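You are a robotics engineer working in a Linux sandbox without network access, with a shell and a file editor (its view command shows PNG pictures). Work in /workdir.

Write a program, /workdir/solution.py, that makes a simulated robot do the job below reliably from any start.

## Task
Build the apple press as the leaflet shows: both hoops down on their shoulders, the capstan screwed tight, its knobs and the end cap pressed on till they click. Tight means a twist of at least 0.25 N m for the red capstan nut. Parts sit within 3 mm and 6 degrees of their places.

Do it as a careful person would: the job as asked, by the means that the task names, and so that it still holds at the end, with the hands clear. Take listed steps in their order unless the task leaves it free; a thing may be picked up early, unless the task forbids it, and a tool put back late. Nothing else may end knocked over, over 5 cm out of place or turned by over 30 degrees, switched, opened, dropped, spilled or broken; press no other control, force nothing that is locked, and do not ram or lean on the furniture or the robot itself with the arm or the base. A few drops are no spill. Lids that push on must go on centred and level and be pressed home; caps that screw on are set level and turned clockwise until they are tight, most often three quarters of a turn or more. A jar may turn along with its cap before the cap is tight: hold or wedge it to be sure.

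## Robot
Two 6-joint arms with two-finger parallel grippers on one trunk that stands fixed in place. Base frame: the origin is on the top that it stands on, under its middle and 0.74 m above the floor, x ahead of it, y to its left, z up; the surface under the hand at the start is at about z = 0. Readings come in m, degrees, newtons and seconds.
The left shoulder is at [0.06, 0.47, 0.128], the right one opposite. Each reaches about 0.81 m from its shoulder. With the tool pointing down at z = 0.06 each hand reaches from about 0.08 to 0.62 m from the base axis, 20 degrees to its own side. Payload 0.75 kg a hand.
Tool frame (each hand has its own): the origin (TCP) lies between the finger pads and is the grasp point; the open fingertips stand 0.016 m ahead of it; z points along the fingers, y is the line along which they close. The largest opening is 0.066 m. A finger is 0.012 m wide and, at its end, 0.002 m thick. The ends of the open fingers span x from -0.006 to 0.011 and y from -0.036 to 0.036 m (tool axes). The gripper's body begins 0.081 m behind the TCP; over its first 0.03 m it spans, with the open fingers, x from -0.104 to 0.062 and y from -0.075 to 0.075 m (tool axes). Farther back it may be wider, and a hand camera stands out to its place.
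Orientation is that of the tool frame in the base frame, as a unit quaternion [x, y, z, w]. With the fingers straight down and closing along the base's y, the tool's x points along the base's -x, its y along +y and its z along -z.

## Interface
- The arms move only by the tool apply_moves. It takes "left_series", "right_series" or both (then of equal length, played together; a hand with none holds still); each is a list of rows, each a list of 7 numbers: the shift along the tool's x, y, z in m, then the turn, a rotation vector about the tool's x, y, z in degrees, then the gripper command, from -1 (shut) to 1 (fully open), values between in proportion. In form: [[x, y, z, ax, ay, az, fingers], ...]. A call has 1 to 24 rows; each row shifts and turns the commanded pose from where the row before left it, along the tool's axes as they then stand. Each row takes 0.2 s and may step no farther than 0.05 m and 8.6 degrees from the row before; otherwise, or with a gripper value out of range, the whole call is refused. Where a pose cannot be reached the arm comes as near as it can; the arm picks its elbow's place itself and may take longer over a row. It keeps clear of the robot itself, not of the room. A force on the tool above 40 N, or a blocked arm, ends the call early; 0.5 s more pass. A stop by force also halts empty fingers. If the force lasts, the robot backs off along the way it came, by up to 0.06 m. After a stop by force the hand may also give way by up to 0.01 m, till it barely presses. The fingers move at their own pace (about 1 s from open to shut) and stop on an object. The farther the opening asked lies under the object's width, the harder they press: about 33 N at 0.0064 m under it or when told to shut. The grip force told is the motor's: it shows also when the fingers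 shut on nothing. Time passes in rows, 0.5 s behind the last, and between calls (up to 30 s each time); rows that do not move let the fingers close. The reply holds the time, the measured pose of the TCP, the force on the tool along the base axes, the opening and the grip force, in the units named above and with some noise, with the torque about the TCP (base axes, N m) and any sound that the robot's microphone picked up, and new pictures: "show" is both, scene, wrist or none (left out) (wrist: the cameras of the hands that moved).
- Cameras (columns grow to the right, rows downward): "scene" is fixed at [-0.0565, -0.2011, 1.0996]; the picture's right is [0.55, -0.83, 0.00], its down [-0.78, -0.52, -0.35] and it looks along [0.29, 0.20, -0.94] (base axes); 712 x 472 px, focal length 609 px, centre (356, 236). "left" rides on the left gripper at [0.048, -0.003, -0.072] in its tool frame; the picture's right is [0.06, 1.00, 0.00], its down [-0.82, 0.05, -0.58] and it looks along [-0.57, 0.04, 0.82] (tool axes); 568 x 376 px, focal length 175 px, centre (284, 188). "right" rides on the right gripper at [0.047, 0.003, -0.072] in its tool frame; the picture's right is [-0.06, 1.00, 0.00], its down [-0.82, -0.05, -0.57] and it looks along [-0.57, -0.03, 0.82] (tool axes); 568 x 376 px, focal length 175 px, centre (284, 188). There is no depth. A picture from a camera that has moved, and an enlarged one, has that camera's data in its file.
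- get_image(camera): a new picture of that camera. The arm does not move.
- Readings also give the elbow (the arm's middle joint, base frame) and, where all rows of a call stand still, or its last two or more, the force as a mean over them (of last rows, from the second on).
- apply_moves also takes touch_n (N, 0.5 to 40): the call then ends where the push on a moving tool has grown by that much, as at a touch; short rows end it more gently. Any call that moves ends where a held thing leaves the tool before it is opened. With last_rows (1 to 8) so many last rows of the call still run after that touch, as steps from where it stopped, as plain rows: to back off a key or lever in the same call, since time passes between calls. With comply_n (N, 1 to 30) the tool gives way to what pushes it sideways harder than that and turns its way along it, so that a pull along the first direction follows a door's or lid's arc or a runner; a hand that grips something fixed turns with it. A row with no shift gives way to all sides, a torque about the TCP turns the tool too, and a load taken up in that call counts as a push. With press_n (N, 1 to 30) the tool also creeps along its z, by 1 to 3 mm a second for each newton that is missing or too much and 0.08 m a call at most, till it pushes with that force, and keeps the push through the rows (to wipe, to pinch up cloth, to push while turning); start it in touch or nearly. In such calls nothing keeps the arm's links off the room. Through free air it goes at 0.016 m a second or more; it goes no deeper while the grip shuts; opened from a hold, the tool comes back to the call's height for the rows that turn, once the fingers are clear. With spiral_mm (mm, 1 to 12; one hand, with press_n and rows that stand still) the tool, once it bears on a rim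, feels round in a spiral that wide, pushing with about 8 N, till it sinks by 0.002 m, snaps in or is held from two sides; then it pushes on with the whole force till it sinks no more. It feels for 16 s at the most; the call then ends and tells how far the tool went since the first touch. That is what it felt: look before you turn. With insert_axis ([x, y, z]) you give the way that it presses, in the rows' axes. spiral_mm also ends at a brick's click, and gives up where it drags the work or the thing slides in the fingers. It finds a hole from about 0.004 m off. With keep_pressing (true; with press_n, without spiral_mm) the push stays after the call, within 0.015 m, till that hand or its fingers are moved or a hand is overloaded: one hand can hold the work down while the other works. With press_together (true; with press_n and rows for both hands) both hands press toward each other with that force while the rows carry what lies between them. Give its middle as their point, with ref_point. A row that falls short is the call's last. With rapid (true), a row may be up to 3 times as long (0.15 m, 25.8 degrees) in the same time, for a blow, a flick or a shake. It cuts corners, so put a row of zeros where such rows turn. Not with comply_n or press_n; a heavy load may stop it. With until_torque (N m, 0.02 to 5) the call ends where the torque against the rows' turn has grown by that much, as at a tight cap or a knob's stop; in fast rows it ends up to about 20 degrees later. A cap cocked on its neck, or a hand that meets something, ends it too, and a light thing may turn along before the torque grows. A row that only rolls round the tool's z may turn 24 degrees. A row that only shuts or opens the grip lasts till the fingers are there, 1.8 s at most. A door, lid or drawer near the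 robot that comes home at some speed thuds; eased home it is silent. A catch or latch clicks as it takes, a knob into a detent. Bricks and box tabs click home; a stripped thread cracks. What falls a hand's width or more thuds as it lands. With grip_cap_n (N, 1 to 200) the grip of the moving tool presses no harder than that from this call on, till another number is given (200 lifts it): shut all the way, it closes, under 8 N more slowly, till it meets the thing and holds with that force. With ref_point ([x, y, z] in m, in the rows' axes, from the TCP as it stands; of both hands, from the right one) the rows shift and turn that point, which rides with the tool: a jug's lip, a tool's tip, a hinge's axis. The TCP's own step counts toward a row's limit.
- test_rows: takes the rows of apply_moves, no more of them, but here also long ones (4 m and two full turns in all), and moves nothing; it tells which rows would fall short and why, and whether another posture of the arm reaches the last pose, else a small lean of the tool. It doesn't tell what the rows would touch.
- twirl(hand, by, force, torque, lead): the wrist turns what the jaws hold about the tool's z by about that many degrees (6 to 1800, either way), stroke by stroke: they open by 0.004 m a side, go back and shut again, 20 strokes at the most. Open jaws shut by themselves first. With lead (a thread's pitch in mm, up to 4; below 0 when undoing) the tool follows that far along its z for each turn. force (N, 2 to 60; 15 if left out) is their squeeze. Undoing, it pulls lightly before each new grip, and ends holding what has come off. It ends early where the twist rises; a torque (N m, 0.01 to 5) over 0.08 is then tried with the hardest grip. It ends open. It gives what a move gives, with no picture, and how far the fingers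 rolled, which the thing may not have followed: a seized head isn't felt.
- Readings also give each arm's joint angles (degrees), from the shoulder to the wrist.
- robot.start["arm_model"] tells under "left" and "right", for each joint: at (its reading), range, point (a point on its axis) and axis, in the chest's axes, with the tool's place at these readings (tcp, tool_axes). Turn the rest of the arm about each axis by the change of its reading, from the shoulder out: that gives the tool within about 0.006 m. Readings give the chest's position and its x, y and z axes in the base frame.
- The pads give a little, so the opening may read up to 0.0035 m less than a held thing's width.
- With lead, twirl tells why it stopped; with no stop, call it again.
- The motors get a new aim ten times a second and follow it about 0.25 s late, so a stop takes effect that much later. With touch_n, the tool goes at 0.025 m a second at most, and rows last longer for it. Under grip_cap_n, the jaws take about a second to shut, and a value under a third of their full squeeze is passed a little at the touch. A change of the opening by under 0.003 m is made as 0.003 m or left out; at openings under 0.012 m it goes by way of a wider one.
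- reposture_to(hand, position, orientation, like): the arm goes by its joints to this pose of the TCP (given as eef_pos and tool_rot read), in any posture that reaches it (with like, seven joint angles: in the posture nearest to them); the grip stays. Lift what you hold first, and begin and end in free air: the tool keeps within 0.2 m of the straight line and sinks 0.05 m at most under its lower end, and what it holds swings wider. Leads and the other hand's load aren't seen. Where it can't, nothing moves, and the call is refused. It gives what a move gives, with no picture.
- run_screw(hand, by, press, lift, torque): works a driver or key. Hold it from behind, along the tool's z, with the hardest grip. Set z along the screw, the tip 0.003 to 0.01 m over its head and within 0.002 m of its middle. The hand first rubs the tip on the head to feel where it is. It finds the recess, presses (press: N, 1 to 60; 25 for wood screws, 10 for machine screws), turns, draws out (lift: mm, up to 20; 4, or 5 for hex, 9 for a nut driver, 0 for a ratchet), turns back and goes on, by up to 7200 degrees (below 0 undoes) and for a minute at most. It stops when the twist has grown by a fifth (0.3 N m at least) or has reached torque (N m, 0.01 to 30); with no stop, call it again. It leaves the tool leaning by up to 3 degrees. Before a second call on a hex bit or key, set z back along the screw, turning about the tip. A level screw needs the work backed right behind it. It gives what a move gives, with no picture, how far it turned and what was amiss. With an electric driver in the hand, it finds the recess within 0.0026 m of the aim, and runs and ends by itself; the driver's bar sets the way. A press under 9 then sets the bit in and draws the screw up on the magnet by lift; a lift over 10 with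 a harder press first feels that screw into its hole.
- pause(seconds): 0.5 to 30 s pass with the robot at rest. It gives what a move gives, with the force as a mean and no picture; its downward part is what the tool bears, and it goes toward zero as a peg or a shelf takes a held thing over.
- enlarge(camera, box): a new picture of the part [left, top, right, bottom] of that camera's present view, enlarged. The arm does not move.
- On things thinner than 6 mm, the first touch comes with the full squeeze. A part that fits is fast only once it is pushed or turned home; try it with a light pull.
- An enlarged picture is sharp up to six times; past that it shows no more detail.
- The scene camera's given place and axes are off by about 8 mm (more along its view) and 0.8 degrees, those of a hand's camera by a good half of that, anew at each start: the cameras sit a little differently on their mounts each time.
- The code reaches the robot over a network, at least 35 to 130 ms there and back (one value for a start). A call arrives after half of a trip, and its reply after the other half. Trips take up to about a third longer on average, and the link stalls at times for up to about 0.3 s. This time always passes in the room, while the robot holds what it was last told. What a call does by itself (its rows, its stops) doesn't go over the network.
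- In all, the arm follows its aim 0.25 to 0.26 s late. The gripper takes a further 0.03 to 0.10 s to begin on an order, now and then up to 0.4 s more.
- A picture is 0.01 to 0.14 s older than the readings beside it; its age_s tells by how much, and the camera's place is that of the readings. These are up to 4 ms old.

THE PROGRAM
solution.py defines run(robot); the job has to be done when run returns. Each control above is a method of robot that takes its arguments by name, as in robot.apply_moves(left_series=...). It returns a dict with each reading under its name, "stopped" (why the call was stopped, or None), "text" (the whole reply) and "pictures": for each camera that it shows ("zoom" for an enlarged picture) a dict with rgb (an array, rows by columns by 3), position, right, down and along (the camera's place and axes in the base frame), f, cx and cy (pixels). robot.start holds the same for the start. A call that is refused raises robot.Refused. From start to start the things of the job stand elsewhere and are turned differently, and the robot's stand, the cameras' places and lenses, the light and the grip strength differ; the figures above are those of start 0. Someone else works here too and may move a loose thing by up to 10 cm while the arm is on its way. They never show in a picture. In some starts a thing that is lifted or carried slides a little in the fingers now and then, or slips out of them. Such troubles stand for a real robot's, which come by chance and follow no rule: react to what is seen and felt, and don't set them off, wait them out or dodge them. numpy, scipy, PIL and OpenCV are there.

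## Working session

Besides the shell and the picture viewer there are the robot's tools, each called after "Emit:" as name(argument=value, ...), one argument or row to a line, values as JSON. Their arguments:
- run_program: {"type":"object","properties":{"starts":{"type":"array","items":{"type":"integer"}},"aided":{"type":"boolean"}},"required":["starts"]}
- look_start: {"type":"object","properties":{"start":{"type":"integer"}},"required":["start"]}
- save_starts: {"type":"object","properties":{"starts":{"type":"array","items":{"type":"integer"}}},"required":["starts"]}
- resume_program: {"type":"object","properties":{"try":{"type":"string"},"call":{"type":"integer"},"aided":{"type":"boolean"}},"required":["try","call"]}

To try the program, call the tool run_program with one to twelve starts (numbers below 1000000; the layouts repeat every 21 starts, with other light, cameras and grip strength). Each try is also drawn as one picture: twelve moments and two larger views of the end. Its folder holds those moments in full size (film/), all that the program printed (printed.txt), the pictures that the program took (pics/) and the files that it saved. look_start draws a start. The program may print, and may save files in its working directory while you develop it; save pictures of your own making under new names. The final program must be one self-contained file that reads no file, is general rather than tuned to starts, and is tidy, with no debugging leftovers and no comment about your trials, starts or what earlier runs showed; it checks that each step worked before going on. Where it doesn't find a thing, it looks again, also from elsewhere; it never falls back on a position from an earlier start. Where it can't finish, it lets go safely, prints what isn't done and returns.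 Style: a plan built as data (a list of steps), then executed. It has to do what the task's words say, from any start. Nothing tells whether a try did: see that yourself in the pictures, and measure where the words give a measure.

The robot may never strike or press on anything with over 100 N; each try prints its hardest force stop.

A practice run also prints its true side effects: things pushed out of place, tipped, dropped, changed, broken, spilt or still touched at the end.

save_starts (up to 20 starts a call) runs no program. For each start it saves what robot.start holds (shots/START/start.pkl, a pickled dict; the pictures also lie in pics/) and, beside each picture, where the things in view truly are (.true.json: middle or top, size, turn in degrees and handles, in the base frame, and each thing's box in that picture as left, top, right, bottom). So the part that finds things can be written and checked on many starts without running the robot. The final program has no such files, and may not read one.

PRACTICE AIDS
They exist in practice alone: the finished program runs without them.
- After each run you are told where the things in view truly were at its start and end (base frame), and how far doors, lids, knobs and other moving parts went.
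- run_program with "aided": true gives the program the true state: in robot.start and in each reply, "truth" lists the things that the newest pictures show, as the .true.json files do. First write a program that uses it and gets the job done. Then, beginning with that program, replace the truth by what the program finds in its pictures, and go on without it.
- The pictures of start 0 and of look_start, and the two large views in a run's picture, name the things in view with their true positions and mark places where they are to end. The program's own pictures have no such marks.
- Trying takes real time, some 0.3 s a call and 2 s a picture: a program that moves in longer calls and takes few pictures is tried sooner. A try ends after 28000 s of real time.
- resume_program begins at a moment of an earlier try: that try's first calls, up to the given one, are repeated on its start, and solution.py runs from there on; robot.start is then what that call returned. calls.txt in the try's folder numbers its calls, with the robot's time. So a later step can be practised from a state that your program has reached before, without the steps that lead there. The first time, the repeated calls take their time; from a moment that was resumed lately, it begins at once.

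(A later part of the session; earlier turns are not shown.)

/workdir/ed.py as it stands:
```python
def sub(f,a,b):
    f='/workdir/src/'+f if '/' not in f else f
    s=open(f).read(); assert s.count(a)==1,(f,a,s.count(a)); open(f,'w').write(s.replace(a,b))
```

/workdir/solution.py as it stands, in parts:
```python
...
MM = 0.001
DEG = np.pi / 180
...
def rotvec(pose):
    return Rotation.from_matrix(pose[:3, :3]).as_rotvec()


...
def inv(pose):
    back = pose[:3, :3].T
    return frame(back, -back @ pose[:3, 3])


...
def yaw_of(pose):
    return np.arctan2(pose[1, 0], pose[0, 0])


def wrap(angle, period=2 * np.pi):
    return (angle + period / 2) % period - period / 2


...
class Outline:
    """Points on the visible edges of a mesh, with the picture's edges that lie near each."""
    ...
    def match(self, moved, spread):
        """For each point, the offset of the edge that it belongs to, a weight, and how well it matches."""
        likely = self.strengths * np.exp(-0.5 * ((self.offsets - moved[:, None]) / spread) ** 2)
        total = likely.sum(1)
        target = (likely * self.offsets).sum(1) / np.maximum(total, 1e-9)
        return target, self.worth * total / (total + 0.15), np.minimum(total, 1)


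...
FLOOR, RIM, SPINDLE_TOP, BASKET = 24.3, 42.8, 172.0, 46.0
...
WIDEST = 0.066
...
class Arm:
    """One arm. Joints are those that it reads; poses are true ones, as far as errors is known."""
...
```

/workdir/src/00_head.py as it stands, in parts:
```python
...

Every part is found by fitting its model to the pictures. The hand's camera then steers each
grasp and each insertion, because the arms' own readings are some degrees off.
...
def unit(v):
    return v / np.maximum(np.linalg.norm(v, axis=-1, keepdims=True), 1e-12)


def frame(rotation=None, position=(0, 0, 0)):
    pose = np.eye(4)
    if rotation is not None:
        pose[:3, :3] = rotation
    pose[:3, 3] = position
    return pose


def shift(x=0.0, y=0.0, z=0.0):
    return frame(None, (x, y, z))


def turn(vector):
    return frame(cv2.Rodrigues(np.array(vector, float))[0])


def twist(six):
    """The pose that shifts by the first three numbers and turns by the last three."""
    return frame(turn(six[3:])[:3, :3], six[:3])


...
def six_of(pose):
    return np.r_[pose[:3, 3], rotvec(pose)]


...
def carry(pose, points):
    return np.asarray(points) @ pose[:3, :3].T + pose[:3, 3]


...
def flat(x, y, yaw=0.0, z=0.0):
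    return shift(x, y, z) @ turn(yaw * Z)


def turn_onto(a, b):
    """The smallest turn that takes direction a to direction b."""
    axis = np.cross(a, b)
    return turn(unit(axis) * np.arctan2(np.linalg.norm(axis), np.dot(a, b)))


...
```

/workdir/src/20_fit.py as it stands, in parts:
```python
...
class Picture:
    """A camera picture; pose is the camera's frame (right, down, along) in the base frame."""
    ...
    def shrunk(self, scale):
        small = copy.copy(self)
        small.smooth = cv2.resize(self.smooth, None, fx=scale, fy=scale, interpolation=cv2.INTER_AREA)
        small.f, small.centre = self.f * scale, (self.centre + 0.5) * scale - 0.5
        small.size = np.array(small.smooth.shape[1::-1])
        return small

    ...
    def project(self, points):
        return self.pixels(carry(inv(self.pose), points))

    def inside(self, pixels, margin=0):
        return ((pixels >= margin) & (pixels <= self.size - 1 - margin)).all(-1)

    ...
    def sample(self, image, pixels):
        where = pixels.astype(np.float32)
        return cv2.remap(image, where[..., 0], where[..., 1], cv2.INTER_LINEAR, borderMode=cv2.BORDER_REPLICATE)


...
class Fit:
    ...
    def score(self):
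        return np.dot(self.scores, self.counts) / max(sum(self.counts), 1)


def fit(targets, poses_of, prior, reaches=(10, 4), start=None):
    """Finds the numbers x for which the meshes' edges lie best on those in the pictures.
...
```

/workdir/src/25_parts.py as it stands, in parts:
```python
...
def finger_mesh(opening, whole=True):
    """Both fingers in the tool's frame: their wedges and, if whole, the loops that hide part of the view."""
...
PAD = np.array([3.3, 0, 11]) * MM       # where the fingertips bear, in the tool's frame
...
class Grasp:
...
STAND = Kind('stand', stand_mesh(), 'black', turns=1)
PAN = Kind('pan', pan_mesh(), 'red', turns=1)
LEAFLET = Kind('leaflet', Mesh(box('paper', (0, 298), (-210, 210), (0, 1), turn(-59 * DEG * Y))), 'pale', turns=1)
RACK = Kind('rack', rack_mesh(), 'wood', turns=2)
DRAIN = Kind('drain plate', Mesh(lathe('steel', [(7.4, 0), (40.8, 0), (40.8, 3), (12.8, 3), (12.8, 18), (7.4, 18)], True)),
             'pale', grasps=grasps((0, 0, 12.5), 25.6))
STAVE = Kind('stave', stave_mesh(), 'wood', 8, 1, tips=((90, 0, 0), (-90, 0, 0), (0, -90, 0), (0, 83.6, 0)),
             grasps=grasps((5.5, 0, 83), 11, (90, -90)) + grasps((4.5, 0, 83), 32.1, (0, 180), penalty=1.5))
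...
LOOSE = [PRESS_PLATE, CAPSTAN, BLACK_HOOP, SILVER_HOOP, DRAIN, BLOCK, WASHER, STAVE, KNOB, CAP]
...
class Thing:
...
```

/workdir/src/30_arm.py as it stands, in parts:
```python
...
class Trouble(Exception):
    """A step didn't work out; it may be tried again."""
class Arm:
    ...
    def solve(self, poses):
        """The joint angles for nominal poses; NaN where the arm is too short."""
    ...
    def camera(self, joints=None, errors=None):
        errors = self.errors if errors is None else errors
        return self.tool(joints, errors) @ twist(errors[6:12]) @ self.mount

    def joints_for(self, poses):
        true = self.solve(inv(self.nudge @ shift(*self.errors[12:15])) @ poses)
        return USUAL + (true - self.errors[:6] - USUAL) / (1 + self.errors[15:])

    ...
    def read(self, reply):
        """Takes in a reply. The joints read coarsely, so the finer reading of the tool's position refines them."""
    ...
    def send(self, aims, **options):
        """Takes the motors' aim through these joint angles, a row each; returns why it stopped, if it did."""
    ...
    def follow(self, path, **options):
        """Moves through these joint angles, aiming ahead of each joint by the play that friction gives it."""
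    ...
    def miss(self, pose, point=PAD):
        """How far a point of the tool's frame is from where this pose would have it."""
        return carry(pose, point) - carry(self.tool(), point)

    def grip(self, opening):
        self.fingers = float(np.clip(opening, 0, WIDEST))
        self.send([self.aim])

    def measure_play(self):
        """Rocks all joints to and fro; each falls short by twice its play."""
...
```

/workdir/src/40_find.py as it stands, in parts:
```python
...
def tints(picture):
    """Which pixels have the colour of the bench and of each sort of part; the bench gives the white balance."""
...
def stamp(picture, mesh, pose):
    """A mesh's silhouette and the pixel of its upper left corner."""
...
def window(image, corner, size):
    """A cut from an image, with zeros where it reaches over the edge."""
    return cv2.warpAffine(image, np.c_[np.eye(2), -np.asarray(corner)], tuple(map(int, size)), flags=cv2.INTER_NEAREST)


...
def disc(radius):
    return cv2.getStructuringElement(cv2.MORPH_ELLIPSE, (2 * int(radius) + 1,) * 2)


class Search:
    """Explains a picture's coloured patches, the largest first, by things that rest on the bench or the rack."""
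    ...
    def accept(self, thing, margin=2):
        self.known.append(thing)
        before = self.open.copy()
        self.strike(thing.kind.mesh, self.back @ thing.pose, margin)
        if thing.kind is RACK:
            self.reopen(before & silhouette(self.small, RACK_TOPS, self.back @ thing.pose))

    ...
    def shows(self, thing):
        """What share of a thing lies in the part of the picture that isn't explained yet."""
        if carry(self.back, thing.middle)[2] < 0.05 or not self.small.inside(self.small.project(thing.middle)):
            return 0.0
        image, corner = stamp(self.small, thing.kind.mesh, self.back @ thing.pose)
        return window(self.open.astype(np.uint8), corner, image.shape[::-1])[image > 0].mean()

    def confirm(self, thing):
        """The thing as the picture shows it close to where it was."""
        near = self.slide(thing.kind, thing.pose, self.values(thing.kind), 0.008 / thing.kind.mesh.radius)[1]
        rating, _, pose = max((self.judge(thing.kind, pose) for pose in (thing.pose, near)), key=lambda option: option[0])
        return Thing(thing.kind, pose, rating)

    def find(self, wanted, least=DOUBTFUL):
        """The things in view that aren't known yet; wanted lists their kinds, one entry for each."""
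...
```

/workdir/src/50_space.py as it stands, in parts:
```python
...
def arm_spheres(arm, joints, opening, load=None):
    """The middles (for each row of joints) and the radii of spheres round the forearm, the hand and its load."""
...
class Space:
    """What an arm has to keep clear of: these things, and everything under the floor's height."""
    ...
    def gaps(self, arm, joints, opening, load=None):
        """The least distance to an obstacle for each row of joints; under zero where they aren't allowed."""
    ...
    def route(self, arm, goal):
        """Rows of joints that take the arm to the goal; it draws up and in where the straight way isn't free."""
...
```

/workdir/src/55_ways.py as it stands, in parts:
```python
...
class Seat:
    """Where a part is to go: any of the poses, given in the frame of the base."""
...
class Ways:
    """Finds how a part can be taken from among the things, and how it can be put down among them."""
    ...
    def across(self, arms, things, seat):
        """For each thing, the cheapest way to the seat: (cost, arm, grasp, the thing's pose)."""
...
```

```bash
cd /workdir && cat > src/60_cell.py <<'E'


# ---------------------------------------------------------------- knowing where things are

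PARTS_TOP, LEAFLET_TOP = 0.115, 0.255       # no loose part is higher than the one, nothing at all than the other
PAN_VIEWS = ((0, 0.22, 0.24, 0), (35, 0.2, 0.2, 70), (35, 0.09, 0.25, 140), (0, 0.06, 0.24, -30), (-40, 0.1, 0.25, -140),
             (-35, 0.2, 0.21, -70), (0, 0.3, 0.19, 30), (10, 0.12, 0.3, 0))     # bearing, distance, height, spin
ERROR_SPREADS = np.r_[[0.05] * 6, [0.005] * 3, [0.008] * 3, [0.004] * 3, [0.012] * 6]
NUDGE_SPREADS = [0.003] * 3 + [0.012] * 3


def facing(point, place, spin):
    """The tool's pose at a place from which the hand's camera sees the point just above the fingers."""
    way = unit(point - place)
    return shift(*place) @ turn(np.arctan2(way[1], way[0]) * Z) @ turn(np.arccos(way[2]) * Y) @ turn(spin * Z) @ turn(0.2 * Y)


def turned_to(picture, thing):
    """The camera's pose, turned so that the thing's silhouette covers most of its colour."""
    small = picture.shrunk(min(1, 600 / picture.size[0]))
    image, corner = stamp(small, thing.kind.mesh, inv(small.pose) @ thing.pose)
    slack = np.full(2, int(0.12 * small.f))
    values = window(tints(small)[thing.kind.tint] - np.float32(0.4), corner - slack, image.shape[::-1] + 2 * slack)
    place = cv2.minMaxLoc(cv2.matchTemplate(values, image.astype(np.float32), cv2.TM_CCORR))[3]
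    was = small.project(thing.middle)
    return picture.pose @ turn_onto(*(unit(np.r_[pixel - small.centre, small.f]) for pixel in (was + place - slack, was)))


def about(point, move):
    return shift(*point) @ move @ shift(*-np.asarray(point))


def whitened(covariance, error):
    return np.linalg.solve(np.linalg.cholesky(covariance), error)


class Cell:
    """The robot, and what it knows of the things on its bench."""

    def __init__(self, robot):
        self.robot = robot
        self.arms = [Arm(robot, 'left'), Arm(robot, 'right')]
        self.fixed, self.built, self.loose = [Thing(STAND, np.eye(4))], [], []
        self.pan = None
        self.askew = np.eye(4)      # from the scene camera's given pose to its true one

    def things(self):
        return self.fixed + [self.pan] * bool(self.pan) + self.built + self.loose

    def missing(self):
        """The kinds of the parts whose places aren't known for sure, one entry for each part."""
        known = [thing.kind for thing in self.built + self.loose if thing.rating > SURE]
        known += [arm.load.kind for arm in self.arms if arm.load]
        return [kind for kind in LOOSE for _ in range(kind.count - known.count(kind))]

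    def displace(self, thing, move):
        for moved in [thing] + self.built * (thing is self.pan):
            moved.pose = move @ moved.pose

    # moving

    def travel(self, arm, joints, floor=0.0, alone=True):
        """Takes an arm to these joint angles; unless both are needed, the other one gets out of the way first."""
        other = self.arms[self.arms[0] is arm]
        if alone:
            self.park(other, floor)
        middles, radii = arm_spheres(other, other.joints, other.opening, other.load)
        shell = middles[0, :, None] + radii[:, None, None] * unit(np.array(list(itertools.product((-1, 0, 1), repeat=3))))
        stopped = arm.follow(Space(self.things(), floor, [shell.reshape(-1, 3)]).route(arm, joints))
        if stopped:
            raise Trouble(f'the {arm.side} arm was stopped on its way: {stopped}')

    def park(self, arm, floor=0.0):
        if np.abs(arm.joints - PARKED).max() > 4 * DEG:
            self.travel(arm, PARKED, floor, alone=False)

    # pictures

    def overhead(self):
        """The scene camera's view, put together from enlarged pictures."""
        whole = self.robot.get_image(camera='scene')['pictures']['scene']['rgb']
        high, wide = whole.shape[0] // 4, whole.shape[1] // 4
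        tiles, rows = [], []
        for top in range(0, 4 * high, high):
            rows.append([])
            for left in range(0, 4 * wide, wide):
                tiles.append(self.robot.enlarge(camera='scene', box=[left, top, left + wide, top + high])['pictures']['zoom'])
                ratios = (whole[top:top + high, left:left + wide] + 1.0) / (cv2.resize(tiles[-1]['rgb'], (wide, high)) + 1.0)
                rows[-1].append(np.minimum(tiles[-1]['rgb'] * np.median(ratios, axis=(0, 1)), 255).astype(np.uint8))
        picture = Picture(dict(tiles[0], rgb=np.vstack([np.hstack(row) for row in rows])))
        picture.pose = picture.told @ self.askew
        return picture

    def shoot(self, arm, points=None, margin=8):
        """A picture of the hand's camera, enlarged to these points or else to the view ahead of the fingers."""
        lens = arm.lens
        if points is None:
            middle, half = lens.size * [0.5, 0], lens.size * 0.36
        else:
            pixels = np.clip(lens.pixels(carry(inv(arm.camera()), points)), 0, lens.size)
            middle = (pixels.min(0) + pixels.max(0)) / 2
            half = lens.size / 2 * np.clip(((np.ptp(pixels, axis=0) + 2 * margin) / lens.size).max(), 1 / 6, 1)
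        middle = np.clip(middle, half, lens.size - half)
        reply = self.robot.enlarge(camera=arm.side, box=np.r_[middle - half, middle + half].tolist())
        arm.read(reply)
        picture = Picture(reply['pictures']['zoom'])
        picture.pose = arm.camera()
        hand = inv(picture.pose) @ arm.tool()
        picture.covers = [(finger_mesh(arm.opening + 0.002 * bool(arm.load)), hand)]
        if arm.load:
            picture.covers.append((arm.load.kind.mesh, hand @ arm.load.pose))
        return picture

    def blockers(self, picture, middle, but=None):
        back = inv(picture.pose)
        return [(thing.kind.mesh, back @ thing.pose) for thing in self.things() if thing is not but
                and thing.kind is not STAND and np.linalg.norm(thing.middle - middle) < 0.12 + thing.kind.mesh.radius]

    def sight(self, arm, picture, thing, slack=0.006):
        """Corrects the arm's pose and the thing's place by a picture of the hand's camera; gives the match's score."""
        tool, middle = arm.tool(), thing.middle

        def moves(x):
            return tool @ twist(x[:6]) @ inv(tool), about(middle, flat(*x[6:]))

        def poses_of(x):
            nudge, move = moves(x)
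            return [inv(nudge @ picture.pose) @ move @ thing.pose]

        reach = max(slack * picture.f / np.linalg.norm(middle - picture.pose[:3, 3]), 6)
        found = fit([(picture, thing.kind.mesh, picture.covers + self.blockers(picture, middle, thing))], poses_of,
                    NUDGE_SPREADS + [slack / 2, slack / 2, 0.03 if thing.kind.turns < 24 else 1e-4], np.geomspace(reach, 3, 3))
        if found.score > DOUBTFUL:
            nudge, move = moves(found.x)
            arm.nudge, picture.pose = nudge @ arm.nudge, nudge @ picture.pose
            self.displace(thing, move)
        return found.score

    def gauge(self, arm, picture, slack=1.0):
        """Measures how the part lies in the hand; gives the match's score."""
        load, (fingers, hand) = arm.load, picture.covers[0]
        spreads = slack * np.array([0.002, 0.0006, 0.002, 0.02, 0.06, 0.02])
        middle = carry(arm.tool() @ load.pose, load.kind.mesh.middle)
        reach = slack * 0.005 * picture.f / np.linalg.norm(middle - picture.pose[:3, 3])
        found = fit([(picture, load.kind.mesh, [(fingers, hand)] + self.blockers(picture, middle))],
                    lambda x: [hand @ about(PAD, twist(x)) @ load.pose], spreads, np.geomspace(max(reach, 6), 3, 3))
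        if found.score > DOUBTFUL:
            load.pose = about(PAD, twist(found.x)) @ load.pose
            picture.covers[1] = load.kind.mesh, hand @ load.pose
        return found.score

    # the start

    def find_fixed(self, picture):
        search = Search(picture, self.things())
        for kind, least in ((LEAFLET, 0.17), (PAN, DOUBTFUL), (RACK, DOUBTFUL)):
            if not any(thing.kind is kind for thing in self.things()):
                for thing in search.find([kind], least)[:1]:
                    if kind is PAN:
                        self.pan = thing
                    else:
                        self.fixed.append(thing)

    def find_fingers(self, arm):
        """Where the camera sits on the hand, as the fingertips show it."""
        targets = []
        for opening in (0.03, WIDEST):
            arm.grip(opening)
            arm.send([arm.aim] * 2)
            picture = self.shoot(arm, carry(arm.tool(), [[0, 0.04, 0.018], [0, -0.04, 0.018], [-0.01, 0, -0.01]]))
            targets.append((picture, finger_mesh(arm.opening, False), []))
        found = fit(targets, lambda x: [inv(twist(x) @ arm.mount)] * 2, ERROR_SPREADS[6:12], (60, 30, 12, 5))
        arm.errors[6:12] = found.x
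        return found

    def view_pan(self, arm):
        """Looks at the pan from many postures; gives the joints, the pan's pose to the camera and its covariance."""
        views, middle = [], self.pan.pose[:3, 3]
        toward, space = unit((middle - arm.shoulder) * [1, 1, 0]), Space(self.things(), PARTS_TOP)
        for bearing, distance, height, spin in PAN_VIEWS:
            place = middle - distance * carry(turn(arm.sign * bearing * DEG * Z), toward) + height * Z
            joints = arm.joints_for(facing(middle + 0.04 * Z, place, arm.sign * spin * DEG))
            if space.gaps(arm, joints, WIDEST)[0] > 0.025:
                self.travel(arm, joints, PARTS_TOP)
                picture = self.shoot(arm, carry(self.pan.pose, PAN.mesh.points), 22)
                seen = inv(turned_to(picture, self.pan)) @ self.pan.pose
                found = fit([(picture, PAN.mesh, picture.covers)], lambda x: [seen @ twist(x)], [0.01] * 3 + [0.05] * 3, (24, 12, 6, 3))
                if found.score > SURE:
                    views.append((arm.joints, seen @ twist(found.x), found.covariance + np.diag([0.2 * MM] * 3 + [0.08 * DEG] * 3) ** 2))
        return views

    def calibrate(self):
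        """Finds the arms' errors and the pan's place together; tells whether the views agree."""
        mounts = [self.find_fingers(arm) for arm in self.arms]
        views = [self.view_pan(arm) for arm in self.arms]
        self.park(self.arms[1], PARTS_TOP)

        def residuals(x):
            back, parts = inv(self.pan.pose @ flat(*x[-3:])), []
            for arm, errors, mount, seen in zip(self.arms, x[:-3].reshape(2, -1), mounts, views):
                cameras = arm.camera(np.array([view[0] for view in seen]), errors)
                parts += [whitened(covariance, six_of(back @ camera @ pose)) for camera, (_, pose, covariance) in zip(cameras, seen)]
                parts += [whitened(mount.covariance, errors[6:12] - mount.x), errors / ERROR_SPREADS]
            return np.concatenate([*parts, x[-3:] / [0.02, 0.02, 0.1]])

        if min(map(len, views)) < 4:
            return False
        result = least_squares(residuals, np.r_[self.arms[0].errors, self.arms[1].errors, 0, 0, 0], loss='soft_l1', x_scale=0.01, max_nfev=40)
        if np.percentile(np.abs(result.fun), 90) > 4:
            return False
        self.pan.pose = self.pan.pose @ flat(*result.x[-3:])
        for arm, errors in zip(self.arms, result.x[:-3].reshape(2, -1)):
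            arm.errors = errors
        return True

    def begin(self):
        """Clears the view, finds the pan and calibrates arms and cameras on it."""
        for arm in self.arms:
            self.park(arm, LEAFLET_TOP)
            arm.measure_play()
        for _ in range(3):
            self.pan, self.fixed = None, self.fixed[:1]
            self.find_fixed(self.overhead())
            if self.pan and self.calibrate():
                break
        else:
            raise Trouble('the pan was not found')
        picture = self.overhead()
        start = turned_to(picture, self.pan)
        found = fit([(picture, PAN.mesh, [])], lambda x: [inv(about(self.pan.middle, twist(x)) @ start) @ self.pan.pose],
                    [0.008] * 3 + [0.014] * 3, (16, 8, 4))
        picture.pose = about(self.pan.middle, twist(found.x)) @ start
        self.askew, self.fixed = inv(picture.told) @ picture.pose, self.fixed[:1]
        self.find_fixed(picture)
        self.take_stock(picture)

    # the loose parts

    def review(self, picture, reach=np.inf):
        """Brings the loose things within reach of the camera up to date with a picture, and adds those that were missing."""
        def distance(thing):
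            return np.linalg.norm(thing.middle - picture.pose[:3, 3])

        search = Search(picture, [thing for thing in self.things() if thing not in self.loose])
        for thing in sorted(self.loose, key=distance):
            share = search.shows(thing)
            if distance(thing) < reach and share > 0.5:
                seen = search.confirm(thing)
                if seen.rating > DOUBTFUL:
                    thing.pose, thing.rating = seen.pose, max(seen.rating, thing.rating)
                elif share > 0.8:
                    self.loose.remove(thing)
                    continue
            search.accept(thing)
        self.loose += search.find(self.missing())
        for kind in LOOSE:
            rivals = sorted((thing for thing in self.loose if thing.kind is kind), key=lambda thing: -thing.rating)
            used = [thing.kind for thing in self.built + [arm.load for arm in self.arms if arm.load]].count(kind)
            for thing in rivals[kind.count - used:]:
                self.loose.remove(thing)

    def inspect(self, point):
        """Looks at a place on the bench with the nearer hand that can; tells whether one could."""
        space = Space(self.things(), PARTS_TOP)
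        for arm in sorted(self.arms, key=lambda arm: np.linalg.norm(arm.shoulder - point)):
            toward = unit((point - arm.shoulder) * [1, 1, 0])
            for back, height in ((0.02, 0.19), (0.08, 0.19), (0.15, 0.2), (0.05, 0.25), (-0.05, 0.22), (0.22, 0.22)):
                joints = arm.joints_for(facing(point, point - back * toward + height * Z, 0) @ turn(0.15 * Y))
                if not arm.load and space.gaps(arm, joints, WIDEST)[0] > 0.025:
                    arm.fingers, arm.nudge = WIDEST, np.eye(4)
                    self.travel(arm, joints, PARTS_TOP)
                    self.review(self.shoot(arm), 0.4)
                    return True
        return False

    def take_stock(self, picture=None):
        """Finds the loose parts from above; the hands look for those that are hidden or unclear there."""
        if picture is None:
            for arm in self.arms:
                self.park(arm, PARTS_TOP)
            picture = self.overhead()
        self.review(picture)
        spots = np.array([(x, y, 0) for x in np.arange(0.04, 0.6, 0.17) for y in np.arange(-0.42, 0.45, 0.21)])
        unclear = [thing.middle * [1, 1, 0] for thing in self.loose if thing.rating <= SURE]
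        unclear += [thing.pose[:3, 3] for thing in self.fixed if thing.kind is RACK and STAVE in self.missing()]
        bench = cv2.blur(cv2.dilate(tints(picture.shrunk(0.1))['bench'].astype(np.float32), disc(4)), (25, 25))
        pixels = picture.project(spots)
        clear = picture.sample(bench, 0.1 * pixels[None])[0] * picture.inside(pixels, 100)
        for point in unclear + list(spots[np.argsort(clear - 0.3 * (spots[:, 1] > 0) + 0.3 * spots[:, 0])]):
            if self.missing():
                self.inspect(point)
E
cat > src/70_hands.py <<'E'


# ---------------------------------------------------------------- taking and putting down

DOWN = -Z


def creep(arm, pose, touch=7.0, step=0.004):
    """Goes slowly to a pose and stops at a touch; gives the distance that is left."""
    arm.move(pose, step, touch_n=touch)
    return np.linalg.norm(arm.miss(pose))


def settle(arm, pose, tolerance=0.0012, point=PAD, tries=4):
    """Goes to a pose in free air, and again as long as the arm comes to rest too far from it."""
    for _ in range(tries):
        if np.linalg.norm(arm.miss(pose, point)) > tolerance and arm.move(pose):
            raise Trouble('the hand met something')


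def take(cell, arm, thing, grasp):
    """Grasps a loose thing and lifts it; tells whether it was still where the grasp was planned for."""
    planned = thing.pose
    arm.fingers, arm.nudge = min(grasp.width + APPROACH, WIDEST), np.eye(4)
    cell.travel(arm, arm.joints_for(planned @ grasp.pose @ shift(z=-HOVER)))
    for _ in range(2):
        cell.review(cell.shoot(arm), 0.3)
        if thing not in cell.loose or np.linalg.norm(thing.pose[:3, 3] - planned[:3, 3]) > 0.02:
            return False
        if cell.sight(arm, cell.shoot(arm, carry(thing.pose, thing.kind.mesh.points), 12), thing) > DOUBTFUL:
            break
    else:
        cell.loose.remove(thing)
        return False
    if thing.kind.turns == 24 and thing.pose[2, 2] > 0.9:
        thing.pose = frame(planned[:3, :3], thing.pose[:3, 3])
    pose = thing.pose @ grasp.pose
    settle(arm, pose @ shift(z=-0.6 * HOVER), 0.002)
    for _ in range(3):
        if creep(arm, pose) < 0.002:
            break
    if np.linalg.norm(arm.miss(pose)) > 0.004:
        raise Trouble(f'the fingers did not get round the {thing.kind.name}')
    arm.grip(0)
    if not -0.005 < arm.opening - grasp.width < 0.003:
        arm.grip(grasp.width + APPROACH)
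        raise Trouble(f'the fingers missed the {thing.kind.name}')
    held = inv(arm.tool()) @ thing.pose
    held[1, 3] -= (held @ grasp.pose)[1, 3]
    cell.loose.remove(thing)
    arm.load = Thing(thing.kind, held)
    if arm.move(shift(z=LIFT) @ arm.tool(), 0.007):
        raise Trouble(f'the {thing.kind.name} did not come up')
    return True


def fetch(cell, kind, seat):
    """Takes whichever part of this kind has the easiest way to the seat; gives the arm that holds it."""
    for _ in range(5):
        if cell.missing():
            cell.take_stock()
        things = [thing for thing in cell.loose if thing.kind is kind]
        ways = Ways(cell.things()).across(cell.arms, things, seat) if things else None
        if not ways:
            raise Trouble(f'no {kind.name} was found that a hand can bring')
        thing = min(ways, key=lambda thing: ways[thing][0])
        _, arm, grasp, thing.pose = ways[thing]
        if take(cell, arm, thing, grasp):
            return arm
    raise Trouble(f'the {kind.name} was never where it had been seen')


def load_points(arm):
    return carry(arm.tool() @ arm.load.pose, arm.load.kind.mesh.points)


def look(cell, arm, base, slack=1.0):
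    """Measures the held part and the base that it goes on in one picture."""
    picture = cell.shoot(arm, np.vstack([load_points(arm), carry(base.pose, base.kind.mesh.points)]), 4)
    if cell.gauge(arm, picture, slack) < DOUBTFUL and cell.gauge(arm, picture, 3) < DOUBTFUL:
        raise Trouble(f'the {arm.load.kind.name} does not show in the hand')
    if cell.sight(arm, picture, base, 0.006 * slack) < DOUBTFUL:
        raise Trouble(f'the {base.kind.name} does not show where it was')


def present(cell, arm, seat):
    """Brings the held part to the seat's entry; gives the choice of its place."""
    cell.gauge(arm, cell.shoot(arm, load_points(arm), 12), 1.5)
    choice = Ways(cell.things()).put(arm, seat, arm.load.kind, Grasp(inv(arm.load.pose), arm.opening + 0.001))
    if choice.pose is None:
        raise Trouble(f'the {arm.load.kind.name} lies badly in the hand')

    def entry(door=(0, 0, 0)):
        return shift(z=seat.entry) @ seat.base.pose @ choice.pose @ shift(*door) @ inv(arm.load.pose)

    arm.nudge = np.eye(4)
    cell.travel(arm, arm.joints_for(entry(choice.door)))
    look(cell, arm, seat.base)
    if any(choice.door):
        settle(arm, entry(choice.door), 0.002, arm.load.pose[:3, 3])
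    settle(arm, entry(), 0.0015, arm.load.pose[:3, 3])
    look(cell, arm, seat.base, 0.5)
    return choice


def let_go(arm, wider=RELEASE):
    """Opens the fingers a little and draws the hand back."""
    arm.grip(arm.opening + wider + 0.001)
    arm.load = None
    arm.move(arm.tool() @ shift(z=-HOVER), 0.009)
E
```

```text
(no output)
```

```bash
cd /workdir && cat > x/dev.py <<'E'


# ======================= development harness (not part of the final program)
import os, pickle, time, traceback, base64
np.set_printoptions(precision=2, suppress=True, linewidth=220)
KINDS = {k.name: k for k in LOOSE + [PAN, LEAFLET, RACK, STAND]}
STATE = None
class Spy:
    def __init__(s, robot, calls=0):
        s.r, s.start, s.Refused, s.n, s.t = robot, robot.start, robot.Refused, calls, robot.start['time']
        global SPY; SPY = s; os.makedirs('dbg', exist_ok=True)
    def __getattr__(s, name):
        def call(**k):
            r = getattr(s.r, name)(**k); s.n += 1; s.t = r.get('time', s.t); s.last = r
            if name not in ('enlarge', 'get_image'):
                hs = [h for h in ('left', 'right') if h + '_series' in k] or [k.get('hand', 'left')]; h = hs[0]
                o = {a: (np.round(b, 3).tolist() if isinstance(b, (list, float)) else b) for a, b in k.items() if 'series' not in a}
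                extra = [l for l in r['text'].split('\n') if not l.startswith(('left_', 'right_', 'time', 'chest'))]
                log(f"  {name[:5]} {'+'.join(x[0] for x in hs)} n={len(k.get(h + '_series', []))} {o or ''} p={np.array(r[h + '_eef_pos']) * 1000} F={np.array(r.get(h + '_mean force', r[h + '_ft_force']))} T={np.array(r[h + '_ft_torque'])} o={r[h + '_opening'] * 1000:.1f} {' '.join(extra)[:300]}")
            return r
        return call
def log(*a):
    with open('log.txt', 'a') as f: print(f'{SPY.n} {SPY.t:.0f}s', *a, file=f)
def overlay(name, pic, items, note=''):
    k = min(1, 1100 / pic.size[0]); im = cv2.resize(pic.rgb, None, fx=k, fy=k, interpolation=cv2.INTER_AREA)
    for mesh, pose, bl in items:
        o = Outline(pic, mesh, pose, bl, 3, most=400); m = o.match(np.zeros(len(o.pixels)), 1.2)[2]
        for p, v in zip(o.pixels, m):
            u, w = np.round((p + .5) * k - .5).astype(int); im[w, u] = (0, 255, 0) if v > .3 else (0, 120, 255)
    cv2.putText(im, f'{SPY.n} {name} {note}', (4, 14), 0, .5, (255, 255, 0), 1, 16)
    cv2.imwrite(f'dbg/{SPY.n:04d}_{name}.jpg', im[..., ::-1], [1, 93])
def fmt(pose): s = six_of(pose); return f'{s[:3] / MM}{s[3:] / DEG}'
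_sight, _gauge, _review = Cell.sight, Cell.gauge, Cell.review
def sight_(s, arm, pic, thing, *a, **k):
    t0, p0 = arm.tool(), thing.pose; r = _sight(s, arm, pic, thing, *a, **k)
    log(f'sight {thing.kind.name} {r:.2f} tool moved {(arm.tool() - t0)[:3, 3] / MM} {rotvec(arm.tool() @ inv(t0)) / DEG} thing {(thing.pose - p0)[:2, 3] / MM} {wrap(yaw_of(thing.pose) - yaw_of(p0)) / DEG:.1f}')
    items = [(thing.kind.mesh, inv(pic.pose) @ thing.pose, pic.covers + s.blockers(pic, thing.middle, thing))]
    if arm.load: items.append((*pic.covers[1], pic.covers[:1]))
    overlay('sight', pic, items, f'{r:.2f}'); return r
def gauge_(s, arm, pic, *a, **k):
    p0 = arm.load.pose; r = _gauge(s, arm, pic, *a, **k)
    log(f'gauge {arm.load.kind.name} {r:.2f} {fmt(shift(*-PAD) @ arm.load.pose @ inv(p0) @ shift(*PAD))}')
    overlay('gauge', pic, [(*pic.covers[1], pic.covers[:1])], f'{r:.2f}'); return r
def review_(s, pic, *a, **k):
    was = {t: t.pose for t in s.loose}; _review(s, pic, *a, **k)
    log('review: lost', [(t.kind.name, (t.middle * 1000).round().tolist()) for t in was if t not in s.loose], 'new', [(t.kind.name, round(float(t.rating), 2), (t.middle * 1000).round().tolist()) for t in s.loose if t not in was],
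        'moved', np.array([np.linalg.norm((t.pose - was[t])[:3, 3]) / MM for t in was if t.pose is not was[t]]).round(), 'missing', [k.name for k in s.missing()])
    overlay('review', pic, [(t.kind.mesh, inv(pic.pose) @ t.pose, pic.covers) for t in s.things() if t.kind is not STAND and pic.inside(pic.project(t.middle)) and carry(inv(pic.pose), t.middle)[2] > .06])
Cell.sight, Cell.gauge, Cell.review = sight_, gauge_, review_
def pack(v):
    if isinstance(v, Thing): return ('thing', v.kind.name, v.pose, v.rating)
    return [pack(u) for u in v] if isinstance(v, list) else v
def unpack(v):
    if isinstance(v, tuple) and len(v) == 4 and isinstance(v[0], str) and v[0] == 'thing': return Thing(KINDS[v[1]], v[2], v[3])
    return [unpack(u) for u in v] if isinstance(v, list) else v
def save(cell, tag):
    st = dict(n=SPY.n, tag=tag, cell={k: pack(v) for k, v in vars(cell).items() if k not in ('robot', 'arms')},
              arms=[{k: pack(v) for k, v in vars(a).items() if k not in ('robot', 'lens', 'reply')} for a in cell.arms],
              pics={a.side: dict(f=a.lens.f, cx=a.lens.centre[0] + .5, cy=a.lens.centre[1] + .5, size=a.lens.size) for a in cell.arms})
    pickle.dump(st, open(f'state_{SPY.n:04d}.pkl', 'wb')); log('=====', tag)
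def restore(robot, st):
    cell = Cell.__new__(Cell); cell.robot = robot; vars(cell).update({k: unpack(v) for k, v in st['cell'].items()}); cell.arms = []
    for d in st['arms']:
        a = Arm.__new__(Arm); vars(a).update({k: unpack(v) for k, v in d.items()}); a.robot = robot; p = st['pics'][a.side]
        a.lens = Picture(dict(p, rgb=np.zeros((*p['size'][::-1], 3), np.uint8), right=X, down=Y, along=Z, position=0 * X)); cell.arms.append(a)
    return cell
def opening(robot):
    """The cell, fresh or restored."""
    if STATE:
        st = pickle.loads(base64.b64decode(STATE)); cell = restore(Spy(robot, st['n']), st)
        for a in cell.arms: a.read(robot.start)
        return cell
    cell = Cell(Spy(robot)); cell.begin(); log('errors', *[f'{a.errors[:6] / DEG} {a.errors[6:9] / MM} {a.errors[12:15] / MM} {a.errors[15:] * 100} play {a.play / DEG}' for a in cell.arms])
    save(cell, 'begun'); return cell
def snap(cell, name='snap', size=0.13, z=0.08):
    pic = Picture(cell.robot.get_image(camera='scene')['pictures']['scene']); pic.pose = pic.told @ cell.askew
    c = pic.project(cell.pan.pose[:3, 3] + z * Z); h = np.array([1.5, 1]) * size * pic.f / 1.05
    r = cell.robot.enlarge(camera='scene', box=np.clip(np.r_[c - h, c + h], 0, np.r_[pic.size, pic.size]).tolist())
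    cv2.imwrite(f'dbg/{SPY.n:04d}_{name}.jpg', r['pictures']['zoom']['rgb'][..., ::-1], [1, 93])
    if 'truth' in r: log('truth', [(t['name'][:9], np.round(carry(inv(cell.pan.pose), t['centre']) * 1000).tolist(), t['tilt']) for t in r['truth'] if np.linalg.norm((t['centre'] - cell.pan.pose[:3, 3])[:2]) < .1])
def run(robot):
    try:
        experiment(opening(robot))
    except Exception as e:
        log(traceback.format_exc()); print('EXC', repr(e)[:200])
    log('cpu', time.process_time())
E
cat > build.py <<'E'
import sys,glob,base64
# python3 build.py [NN] [extra.py ...] [state.pkl] : src modules (+ extras) -> solution.py
A=sys.argv[1:]; upto=[a for a in A if a.isdigit()]
mods=[f for f in sorted(glob.glob('/workdir/src/[0-9]*.py')) if not upto or int(f.split('/')[-1][:2])<=int(upto[0])]
s=''.join(open(f).read() for f in mods+[a for a in A if a.endswith('.py')])
for a in A:
    if a.endswith('.pkl'): s+='\nSTATE=%r\n'%base64.b64encode(open(a,'rb').read())
open('/workdir/solution.py','w').write(s); compile(s,'solution.py','exec')
E
cat > x/e1.py <<'E'

def pocket(pan,k): return Seat(pan,np.array([turn(k*45*DEG*Z)@shift(BASKET*MM,0,FLOOR*MM)]),0.028,0.008,((0,0,0),(0.035,0,0.005),(0,0,0.085)))
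def stack(pan,kind,z,drop): return Seat(pan,shift(z=z*MM)@kind.twins,(SPINDLE_TOP+10-z)*MM,drop*MM)
def insert(cell,arm,seat,mouth):
    """mouth: height above the place at which it starts to go in"""
    ch=present(cell,arm,seat); kind=arm.load.kind; point=arm.load.pose[:3,3]
    at=lambda h: shift(z=h)@seat.base.pose@ch.pose@inv(arm.load.pose)
    err=lambda: -(seat.base.pose@ch.pose)[:3,:3].T@arm.miss(at(0),point)/MM
    settle(arm,at(mouth+0.005),0.0008,point); log('over',err(),'drop',ch.drop)
    creep(arm,at(mouth-0.008),5,0.003); log('crept',err())
    if err()[2]>mouth/MM-3.5:
        arm.send([arm.aim]*2,press_n=6,spiral_mm=4,insert_axis=(arm.tool()[:3,:3].T@DOWN).tolist()); arm.aim=arm.joints; log('spiral',err())
    if err()[2]>ch.drop/MM+2:
        creep(arm,at(ch.drop),7,0.005); log('down',err())
    snap(cell); let_go(arm); cell.built.append(Thing(kind,seat.base.pose@ch.pose)); 
    cell.sight(arm,cell.shoot(arm,carry(cell.pan.pose,PAN.mesh.points)),cell.pan); snap(cell)
def experiment(cell):
    if not cell.built:
        seat=stack(cell.pan,DRAIN,25,90); arm=fetch(cell,DRAIN,seat); save(cell,'has drain'); insert(cell,arm,seat,(SPINDLE_TOP-25)*MM); save(cell,'drain on')
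    for k in (7,6,3,2):
        seat=pocket(cell.pan,k); arm=fetch(cell,STAVE,seat); save(cell,'has stave'); insert(cell,arm,seat,(RIM-FLOOR)*MM); save(cell,'stave in')
E
python3 build.py x/dev.py x/e1.py
```

```text
(no output)
```

Emit:
run_program(
  starts=[0,5],
  aided=true,
)

```text
start 0: the program ran to its end; ended at 30 s after 33 calls; force stops 0; side effects: none; picture: runs/013_start0/film.png
truly, at the start (base frame, m): red press pan middle [0.336, -0.022, 0.086], turned -89.0 degrees; oak stave middle [0.291, 0.377, 0.049], turned -13.0 degrees; oak stave middle [0.496, 0.286, 0.049], turned 32.0 degrees; oak stave middle [0.088, 0.23, 0.049], turned -15.0 degrees; oak stave middle [0.067, 0.296, 0.049], turned -106.0 degrees; oak stave middle [0.506, 0.059, 0.049], turned -46.0 degrees; oak stave middle [0.443, 0.221, 0.049], turned 20.0 degrees; oak stave middle [0.437, 0.367, 0.049], turned -173.0 degrees; oak stave middle [0.089, 0.177, 0.049], turned 21.0 degrees; steel drain plate middle [0.392, -0.188, 0.009], turned -73.0 degrees; black hoop middle [0.193, -0.344, 0.009], turned -8.0 degrees; silver hoop middle [0.601, 0.279, 0.007], turned 1.0 degrees; wooden press plate middle [0.164, 0.034, 0.014], turned -90.0 degrees; round beech block middle [0.399, 0.153, 0.014], turned -130.0 degrees; round beech block middle [0.52, 0.153, 0.014], turned 174.0 degrees; brass thrust washer middle [0.316, -0.403, 0.005], turned -103.0 degrees
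truly, at the end (base frame, m): red press pan middle [0.336, -0.022, 0.086], turned -89.0 degrees; oak stave middle [0.291, 0.377, 0.049], turned -13.0 degrees; oak stave middle [0.496, 0.286, 0.049], turned 32.0 degrees; oak stave middle [0.088, 0.23, 0.049], turned -15.0 degrees; oak stave middle [0.067, 0.296, 0.049], turned -106.0 degrees; oak stave middle [0.506, 0.059, 0.049], turned -46.0 degrees; oak stave middle [0.443, 0.221, 0.049], turned 20.0 degrees; oak stave middle [0.437, 0.367, 0.049], turned -173.0 degrees; oak stave middle [0.089, 0.177, 0.049], turned 21.0 degrees; steel drain plate middle [0.392, -0.188, 0.009], turned -73.0 degrees; black hoop middle [0.193, -0.344, 0.009], turned -8.0 degrees; silver hoop middle [0.601, 0.279, 0.007], turned 1.0 degrees; wooden press plate middle [0.164, 0.034, 0.014], turned -90.0 degrees; round beech block middle [0.399, 0.153, 0.014], turned -130.0 degrees; round beech block middle [0.52, 0.153, 0.014], turned 174.0 degrees; brass thrust washer middle [0.316, -0.403, 0.005], turned -103.0 degrees
EXC KeyError('left_joint angles')

start 5: the program ran to its end; ended at 30 s after 33 calls; force stops 0; side effects: none; picture: runs/013_start5/film.png
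truly, at the start (base frame, m): red press pan middle [0.351, 0.061, 0.086], turned -91.0 degrees; oak stave middle [0.458, 0.472, 0.049], turned 52.0 degrees; oak stave middle [0.219, 0.27, 0.057], turned -90.0 degrees; oak stave middle [0.133, 0.265, 0.049], turned -114.0 degrees; oak stave middle [0.268, 0.495, 0.049], turned -50.0 degrees; oak stave middle [0.415, 0.219, 0.049], turned -7.0 degrees; oak stave middle [0.36, 0.201, 0.049], turned -160.0 degrees; oak stave middle [0.349, 0.485, 0.049], turned 44.0 degrees; steel drain plate middle [0.136, -0.069, 0.009], turned -33.0 degrees; black hoop middle [0.226, -0.354, 0.009], turned -92.0 degrees; silver hoop middle [0.428, 0.347, 0.007], turned -92.0 degrees; wooden press plate middle [0.27, -0.166, 0.014], turned 86.0 degrees; round beech block middle [0.033, 0.305, 0.014], turned 45.0 degrees; round beech block middle [0.495, 0.161, 0.014], turned -94.0 degrees; brass thrust washer middle [0.478, -0.119, 0.005], turned -126.0 degrees; red capstan nut middle [0.501, -0.22, 0.016], turned -109.0 degrees
truly, at the end (base frame, m): red press pan middle [0.351, 0.061, 0.086], turned -91.0 degrees; oak stave middle [0.458, 0.472, 0.049], turned 52.0 degrees; oak stave middle [0.219, 0.27, 0.057], turned -90.0 degrees; oak stave middle [0.133, 0.265, 0.049], turned -114.0 degrees; oak stave middle [0.268, 0.495, 0.049], turned -50.0 degrees; oak stave middle [0.415, 0.219, 0.049], turned -7.0 degrees; oak stave middle [0.36, 0.201, 0.049], turned -160.0 degrees; oak stave middle [0.349, 0.485, 0.049], turned 44.0 degrees; steel drain plate middle [0.136, -0.069, 0.009], turned -33.0 degrees; black hoop middle [0.226, -0.354, 0.009], turned -92.0 degrees; silver hoop middle [0.428, 0.347, 0.007], turned -92.0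 degrees; wooden press plate middle [0.27, -0.166, 0.014], turned 86.0 degrees; round beech block middle [0.033, 0.305, 0.014], turned 45.0 degrees; round beech block middle [0.495, 0.161, 0.014], turned -94.0 degrees; brass thrust washer middle [0.478, -0.119, 0.005], turned -126.0 degrees; red capstan nut middle [0.501, -0.22, 0.016], turned -109.0 degrees
EXC KeyError('left_joint angles')
```

```bash
cd /workdir && python3 - <<'E'
from ed import sub
sub('60_cell.py','''        reply = self.robot.enlarge(camera=arm.side, box=np.r_[middle - half, middle + half].tolist())
        arm.read(reply)
        picture = Picture(reply['pictures']['zoom'])
''','''        picture = Picture(self.robot.enlarge(camera=arm.side, box=np.r_[middle - half, middle + half].tolist())['pictures']['zoom'])
''')
sub('30_arm.py','''    def grip(self, opening):''','''    def rest(self):
        self.read(self.robot.pause(seconds=0.5))

    def grip(self, opening):''')
sub('70_hands.py','''            return False
        if cell.sight(''','''            return False
        arm.rest()
        if cell.sight(''')
E
cut -c1-260 runs/013_start0/log.txt | head -30; python3 build.py x/dev.py x/e1.py
```

```text
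1 5s   apply l n=24  p=[274.  559.6 302. ] F=[1.9 1.6 3.1] T=[ 0.02 -0.06  0.1 ] o=66.1 left joints allow a turn about the tool's z of: [170.0, -170.0]
2 6s   apply l n=2  p=[274.3 570.2 286.3] F=[ 1.9 -0.4  2.2] T=[-0.05  0.05  0.06] o=66.1 left joints allow a turn about the tool's z of: [170.0, -170.0]
3 8s   apply l n=3  p=[278.5 563.3 283.4] F=[-3.  -0.7 -3.7] T=[ 0.05 -0.08 -0.08] o=66.1 left joints allow a turn about the tool's z of: [170.0, -170.0]
4 9s   apply l n=3  p=[269.3 579.7 282.6] F=[2.9 0.9 3.3] T=[-0.07  0.05  0.05] o=66.1 left joints allow a turn about the tool's z of: [170.0, -170.0]
5 10s   apply l n=3  p=[278.6 562.6 283.5] F=[-2.6 -0.4 -3.4] T=[ 0.07 -0.04 -0.04] o=66.1 left joints allow a turn about the tool's z of: [170.0, -170.0]
6 12s   apply l n=3  p=[269.2 579.2 282.5] F=[2.9 0.9 3.2] T=[-0.08  0.03  0.06] o=66.1 left joints allow a turn about the tool's z of: [170.0, -170.0]
7 13s   apply l n=3  p=[278.5 562.2 282.8] F=[-3.1 -0.6 -2.5] T=[ 0.06 -0.05 -0.05] o=66.1 left joints allow a turn about the tool's z of: [170.0, -170.0]
8 17s   apply r n=19  p=[ 274.2 -570.1  284.5] F=[-0.3 -0.2  1.8] T=[ 0.05  0.05 -0.04] o=66.1 right joints allow a turn about the tool's z of: [170.0, -170.0]
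9 18s   apply r n=3  p=[ 279.1 -563.2  281.6] F=[-2.7  0.6 -3. ] T=[-0.06 -0.02  0.06] o=66.1 right joints allow a turn about the tool's z of: [170.0, -170.0]
10 20s   apply r n=3  p=[ 268.9 -580.9  280. ] F=[ 2.2 -1.3  1.8] T=[ 0.08  0.03 -0.04] o=66.1 right joints allow a turn about the tool's z of: [170.0, -170.0]
11 21s   apply r n=3  p=[ 278.3 -563.6  281.4] F=[-2.2  0.8 -2.3] T=[-0.03 -0.03  0.05] o=66.1 right joints allow a turn about the tool's z of: [170.0, -170.0]
12 22s   apply r n=3  p=[ 269.7 -579.3  280.2] F=[ 3.  -0.5  2.6] T=[ 0.05  0.01 -0.05] o=66.1 right joints allow a turn about the tool's z of: [170.0, -170.0]
13 23s   apply r n=3  p=[ 278.7 -563.4  281.4] F=[-3.3  0.6 -3. ] T=[-0.06 -0.02  0.06] o=66.1 right joints allow a turn about the tool's z of: [170.0, -170.0]
31 28s   apply l n=1  p=[280.1 561.4 284.1] F=[-2.46 -0.71 -2.39] T=[ 0.   -0.04 -0.04] o=29.9 left joints allow a turn about the tool's z of: [170.0, -170.0]
32 29s   apply l n=2  p=[280.2 561.5 284.2] F=[-2.04 -0.68 -2.17] T=[-0.01 -0.03 -0.03] o=29.9 left joints allow a turn about the tool's z of: [170.0, -170.0]
33 29s Traceback (most recent call last):
  File "solution.py", line 1528, in run
    experiment(opening(robot))
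               ~~~~~~~^^^^^^^
  File "solution.py", line 1518, in opening
    cell = Cell(Spy(robot)); cell.begin(); log('errors', *[f'{a.errors[:6] / DEG} {a.errors[6:9] / MM} {a.errors[12:15] / MM} {a.errors[15:] * 100} play {a.play / DEG}' for a in cell.arms])
                             ~~~~~~~~~~^^
  File "solution.py", line 1268, in begin
    if self.pan and self.calibrate():
                    ~~~~~~~~~~~~~~^^
  File "solution.py", line 1238, in calibrate
    mounts = [self.find_fingers(arm) for arm in self.arms]
              ~~~~~~~~~~~~~~~~~^^^^^
  File "solution.py", line 1214, in find_fingers
    picture = self.shoot(arm, carry(arm.tool(), [[0, 0.04, 0.018], [0, -0.04, 0.018], [-0.01, 0, -0.01]]))
```

Emit:
run_program(
  starts=[0],
  aided=true,
)

```text
start 0: the program ran to its end; ended at 189 s after 140 calls; force stops 0; side effects: none; picture: runs/014_start0/film.png
truly, at the start (base frame, m): red press pan middle [0.336, -0.022, 0.086], turned -89.0 degrees; oak stave middle [0.291, 0.377, 0.049], turned -13.0 degrees; oak stave middle [0.496, 0.286, 0.049], turned 32.0 degrees; oak stave middle [0.088, 0.23, 0.049], turned -15.0 degrees; oak stave middle [0.067, 0.296, 0.049], turned -106.0 degrees; oak stave middle [0.506, 0.059, 0.049], turned -46.0 degrees; oak stave middle [0.443, 0.221, 0.049], turned 20.0 degrees; oak stave middle [0.437, 0.367, 0.049], turned -173.0 degrees; oak stave middle [0.089, 0.177, 0.049], turned 21.0 degrees; steel drain plate middle [0.392, -0.188, 0.009], turned -73.0 degrees; black hoop middle [0.193, -0.344, 0.009], turned -8.0 degrees; silver hoop middle [0.601, 0.279, 0.007], turned 1.0 degrees; wooden press plate middle [0.164, 0.034, 0.014], turned -90.0 degrees; round beech block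 middle [0.399, 0.153, 0.014], turned -130.0 degrees; round beech block middle [0.52, 0.153, 0.014], turned 174.0 degrees; brass thrust washer middle [0.316, -0.403, 0.005], turned -103.0 degrees
truly, at the end (base frame, m): red press pan middle [0.336, -0.022, 0.086], turned -89.0 degrees; oak stave middle [0.291, 0.377, 0.049], turned -13.0 degrees; oak stave middle [0.496, 0.286, 0.049], turned 32.0 degrees; oak stave middle [0.088, 0.23, 0.049], turned -15.0 degrees; oak stave middle [0.067, 0.296, 0.049], turned -106.0 degrees; oak stave middle [0.506, 0.059, 0.049], turned -46.0 degrees; oak stave middle [0.443, 0.221, 0.049], turned 20.0 degrees; oak stave middle [0.437, 0.367, 0.049], turned -173.0 degrees; oak stave middle [0.089, 0.177, 0.049], turned 21.0 degrees; steel drain plate middle [0.347, -0.022, 0.035], turned -48.0 degrees; black hoop middle [0.193, -0.344, 0.009], turned -8.0 degrees; silver hoop middle [0.601, 0.279, 0.007], turned 1.0 degrees; wooden press plate middle [0.164, 0.034, 0.014], turned -90.0 degrees; round beech block middle [0.399, 0.153, 0.014], turned -130.0 degrees; round beech block middle [0.52, 0.153, 0.014], turned 174.0 degrees; brass thrust washer middle [0.316, -0.403, 0.005], turned -103.0 degrees
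EXC Trouble('the fingers did not get round the stave')
```

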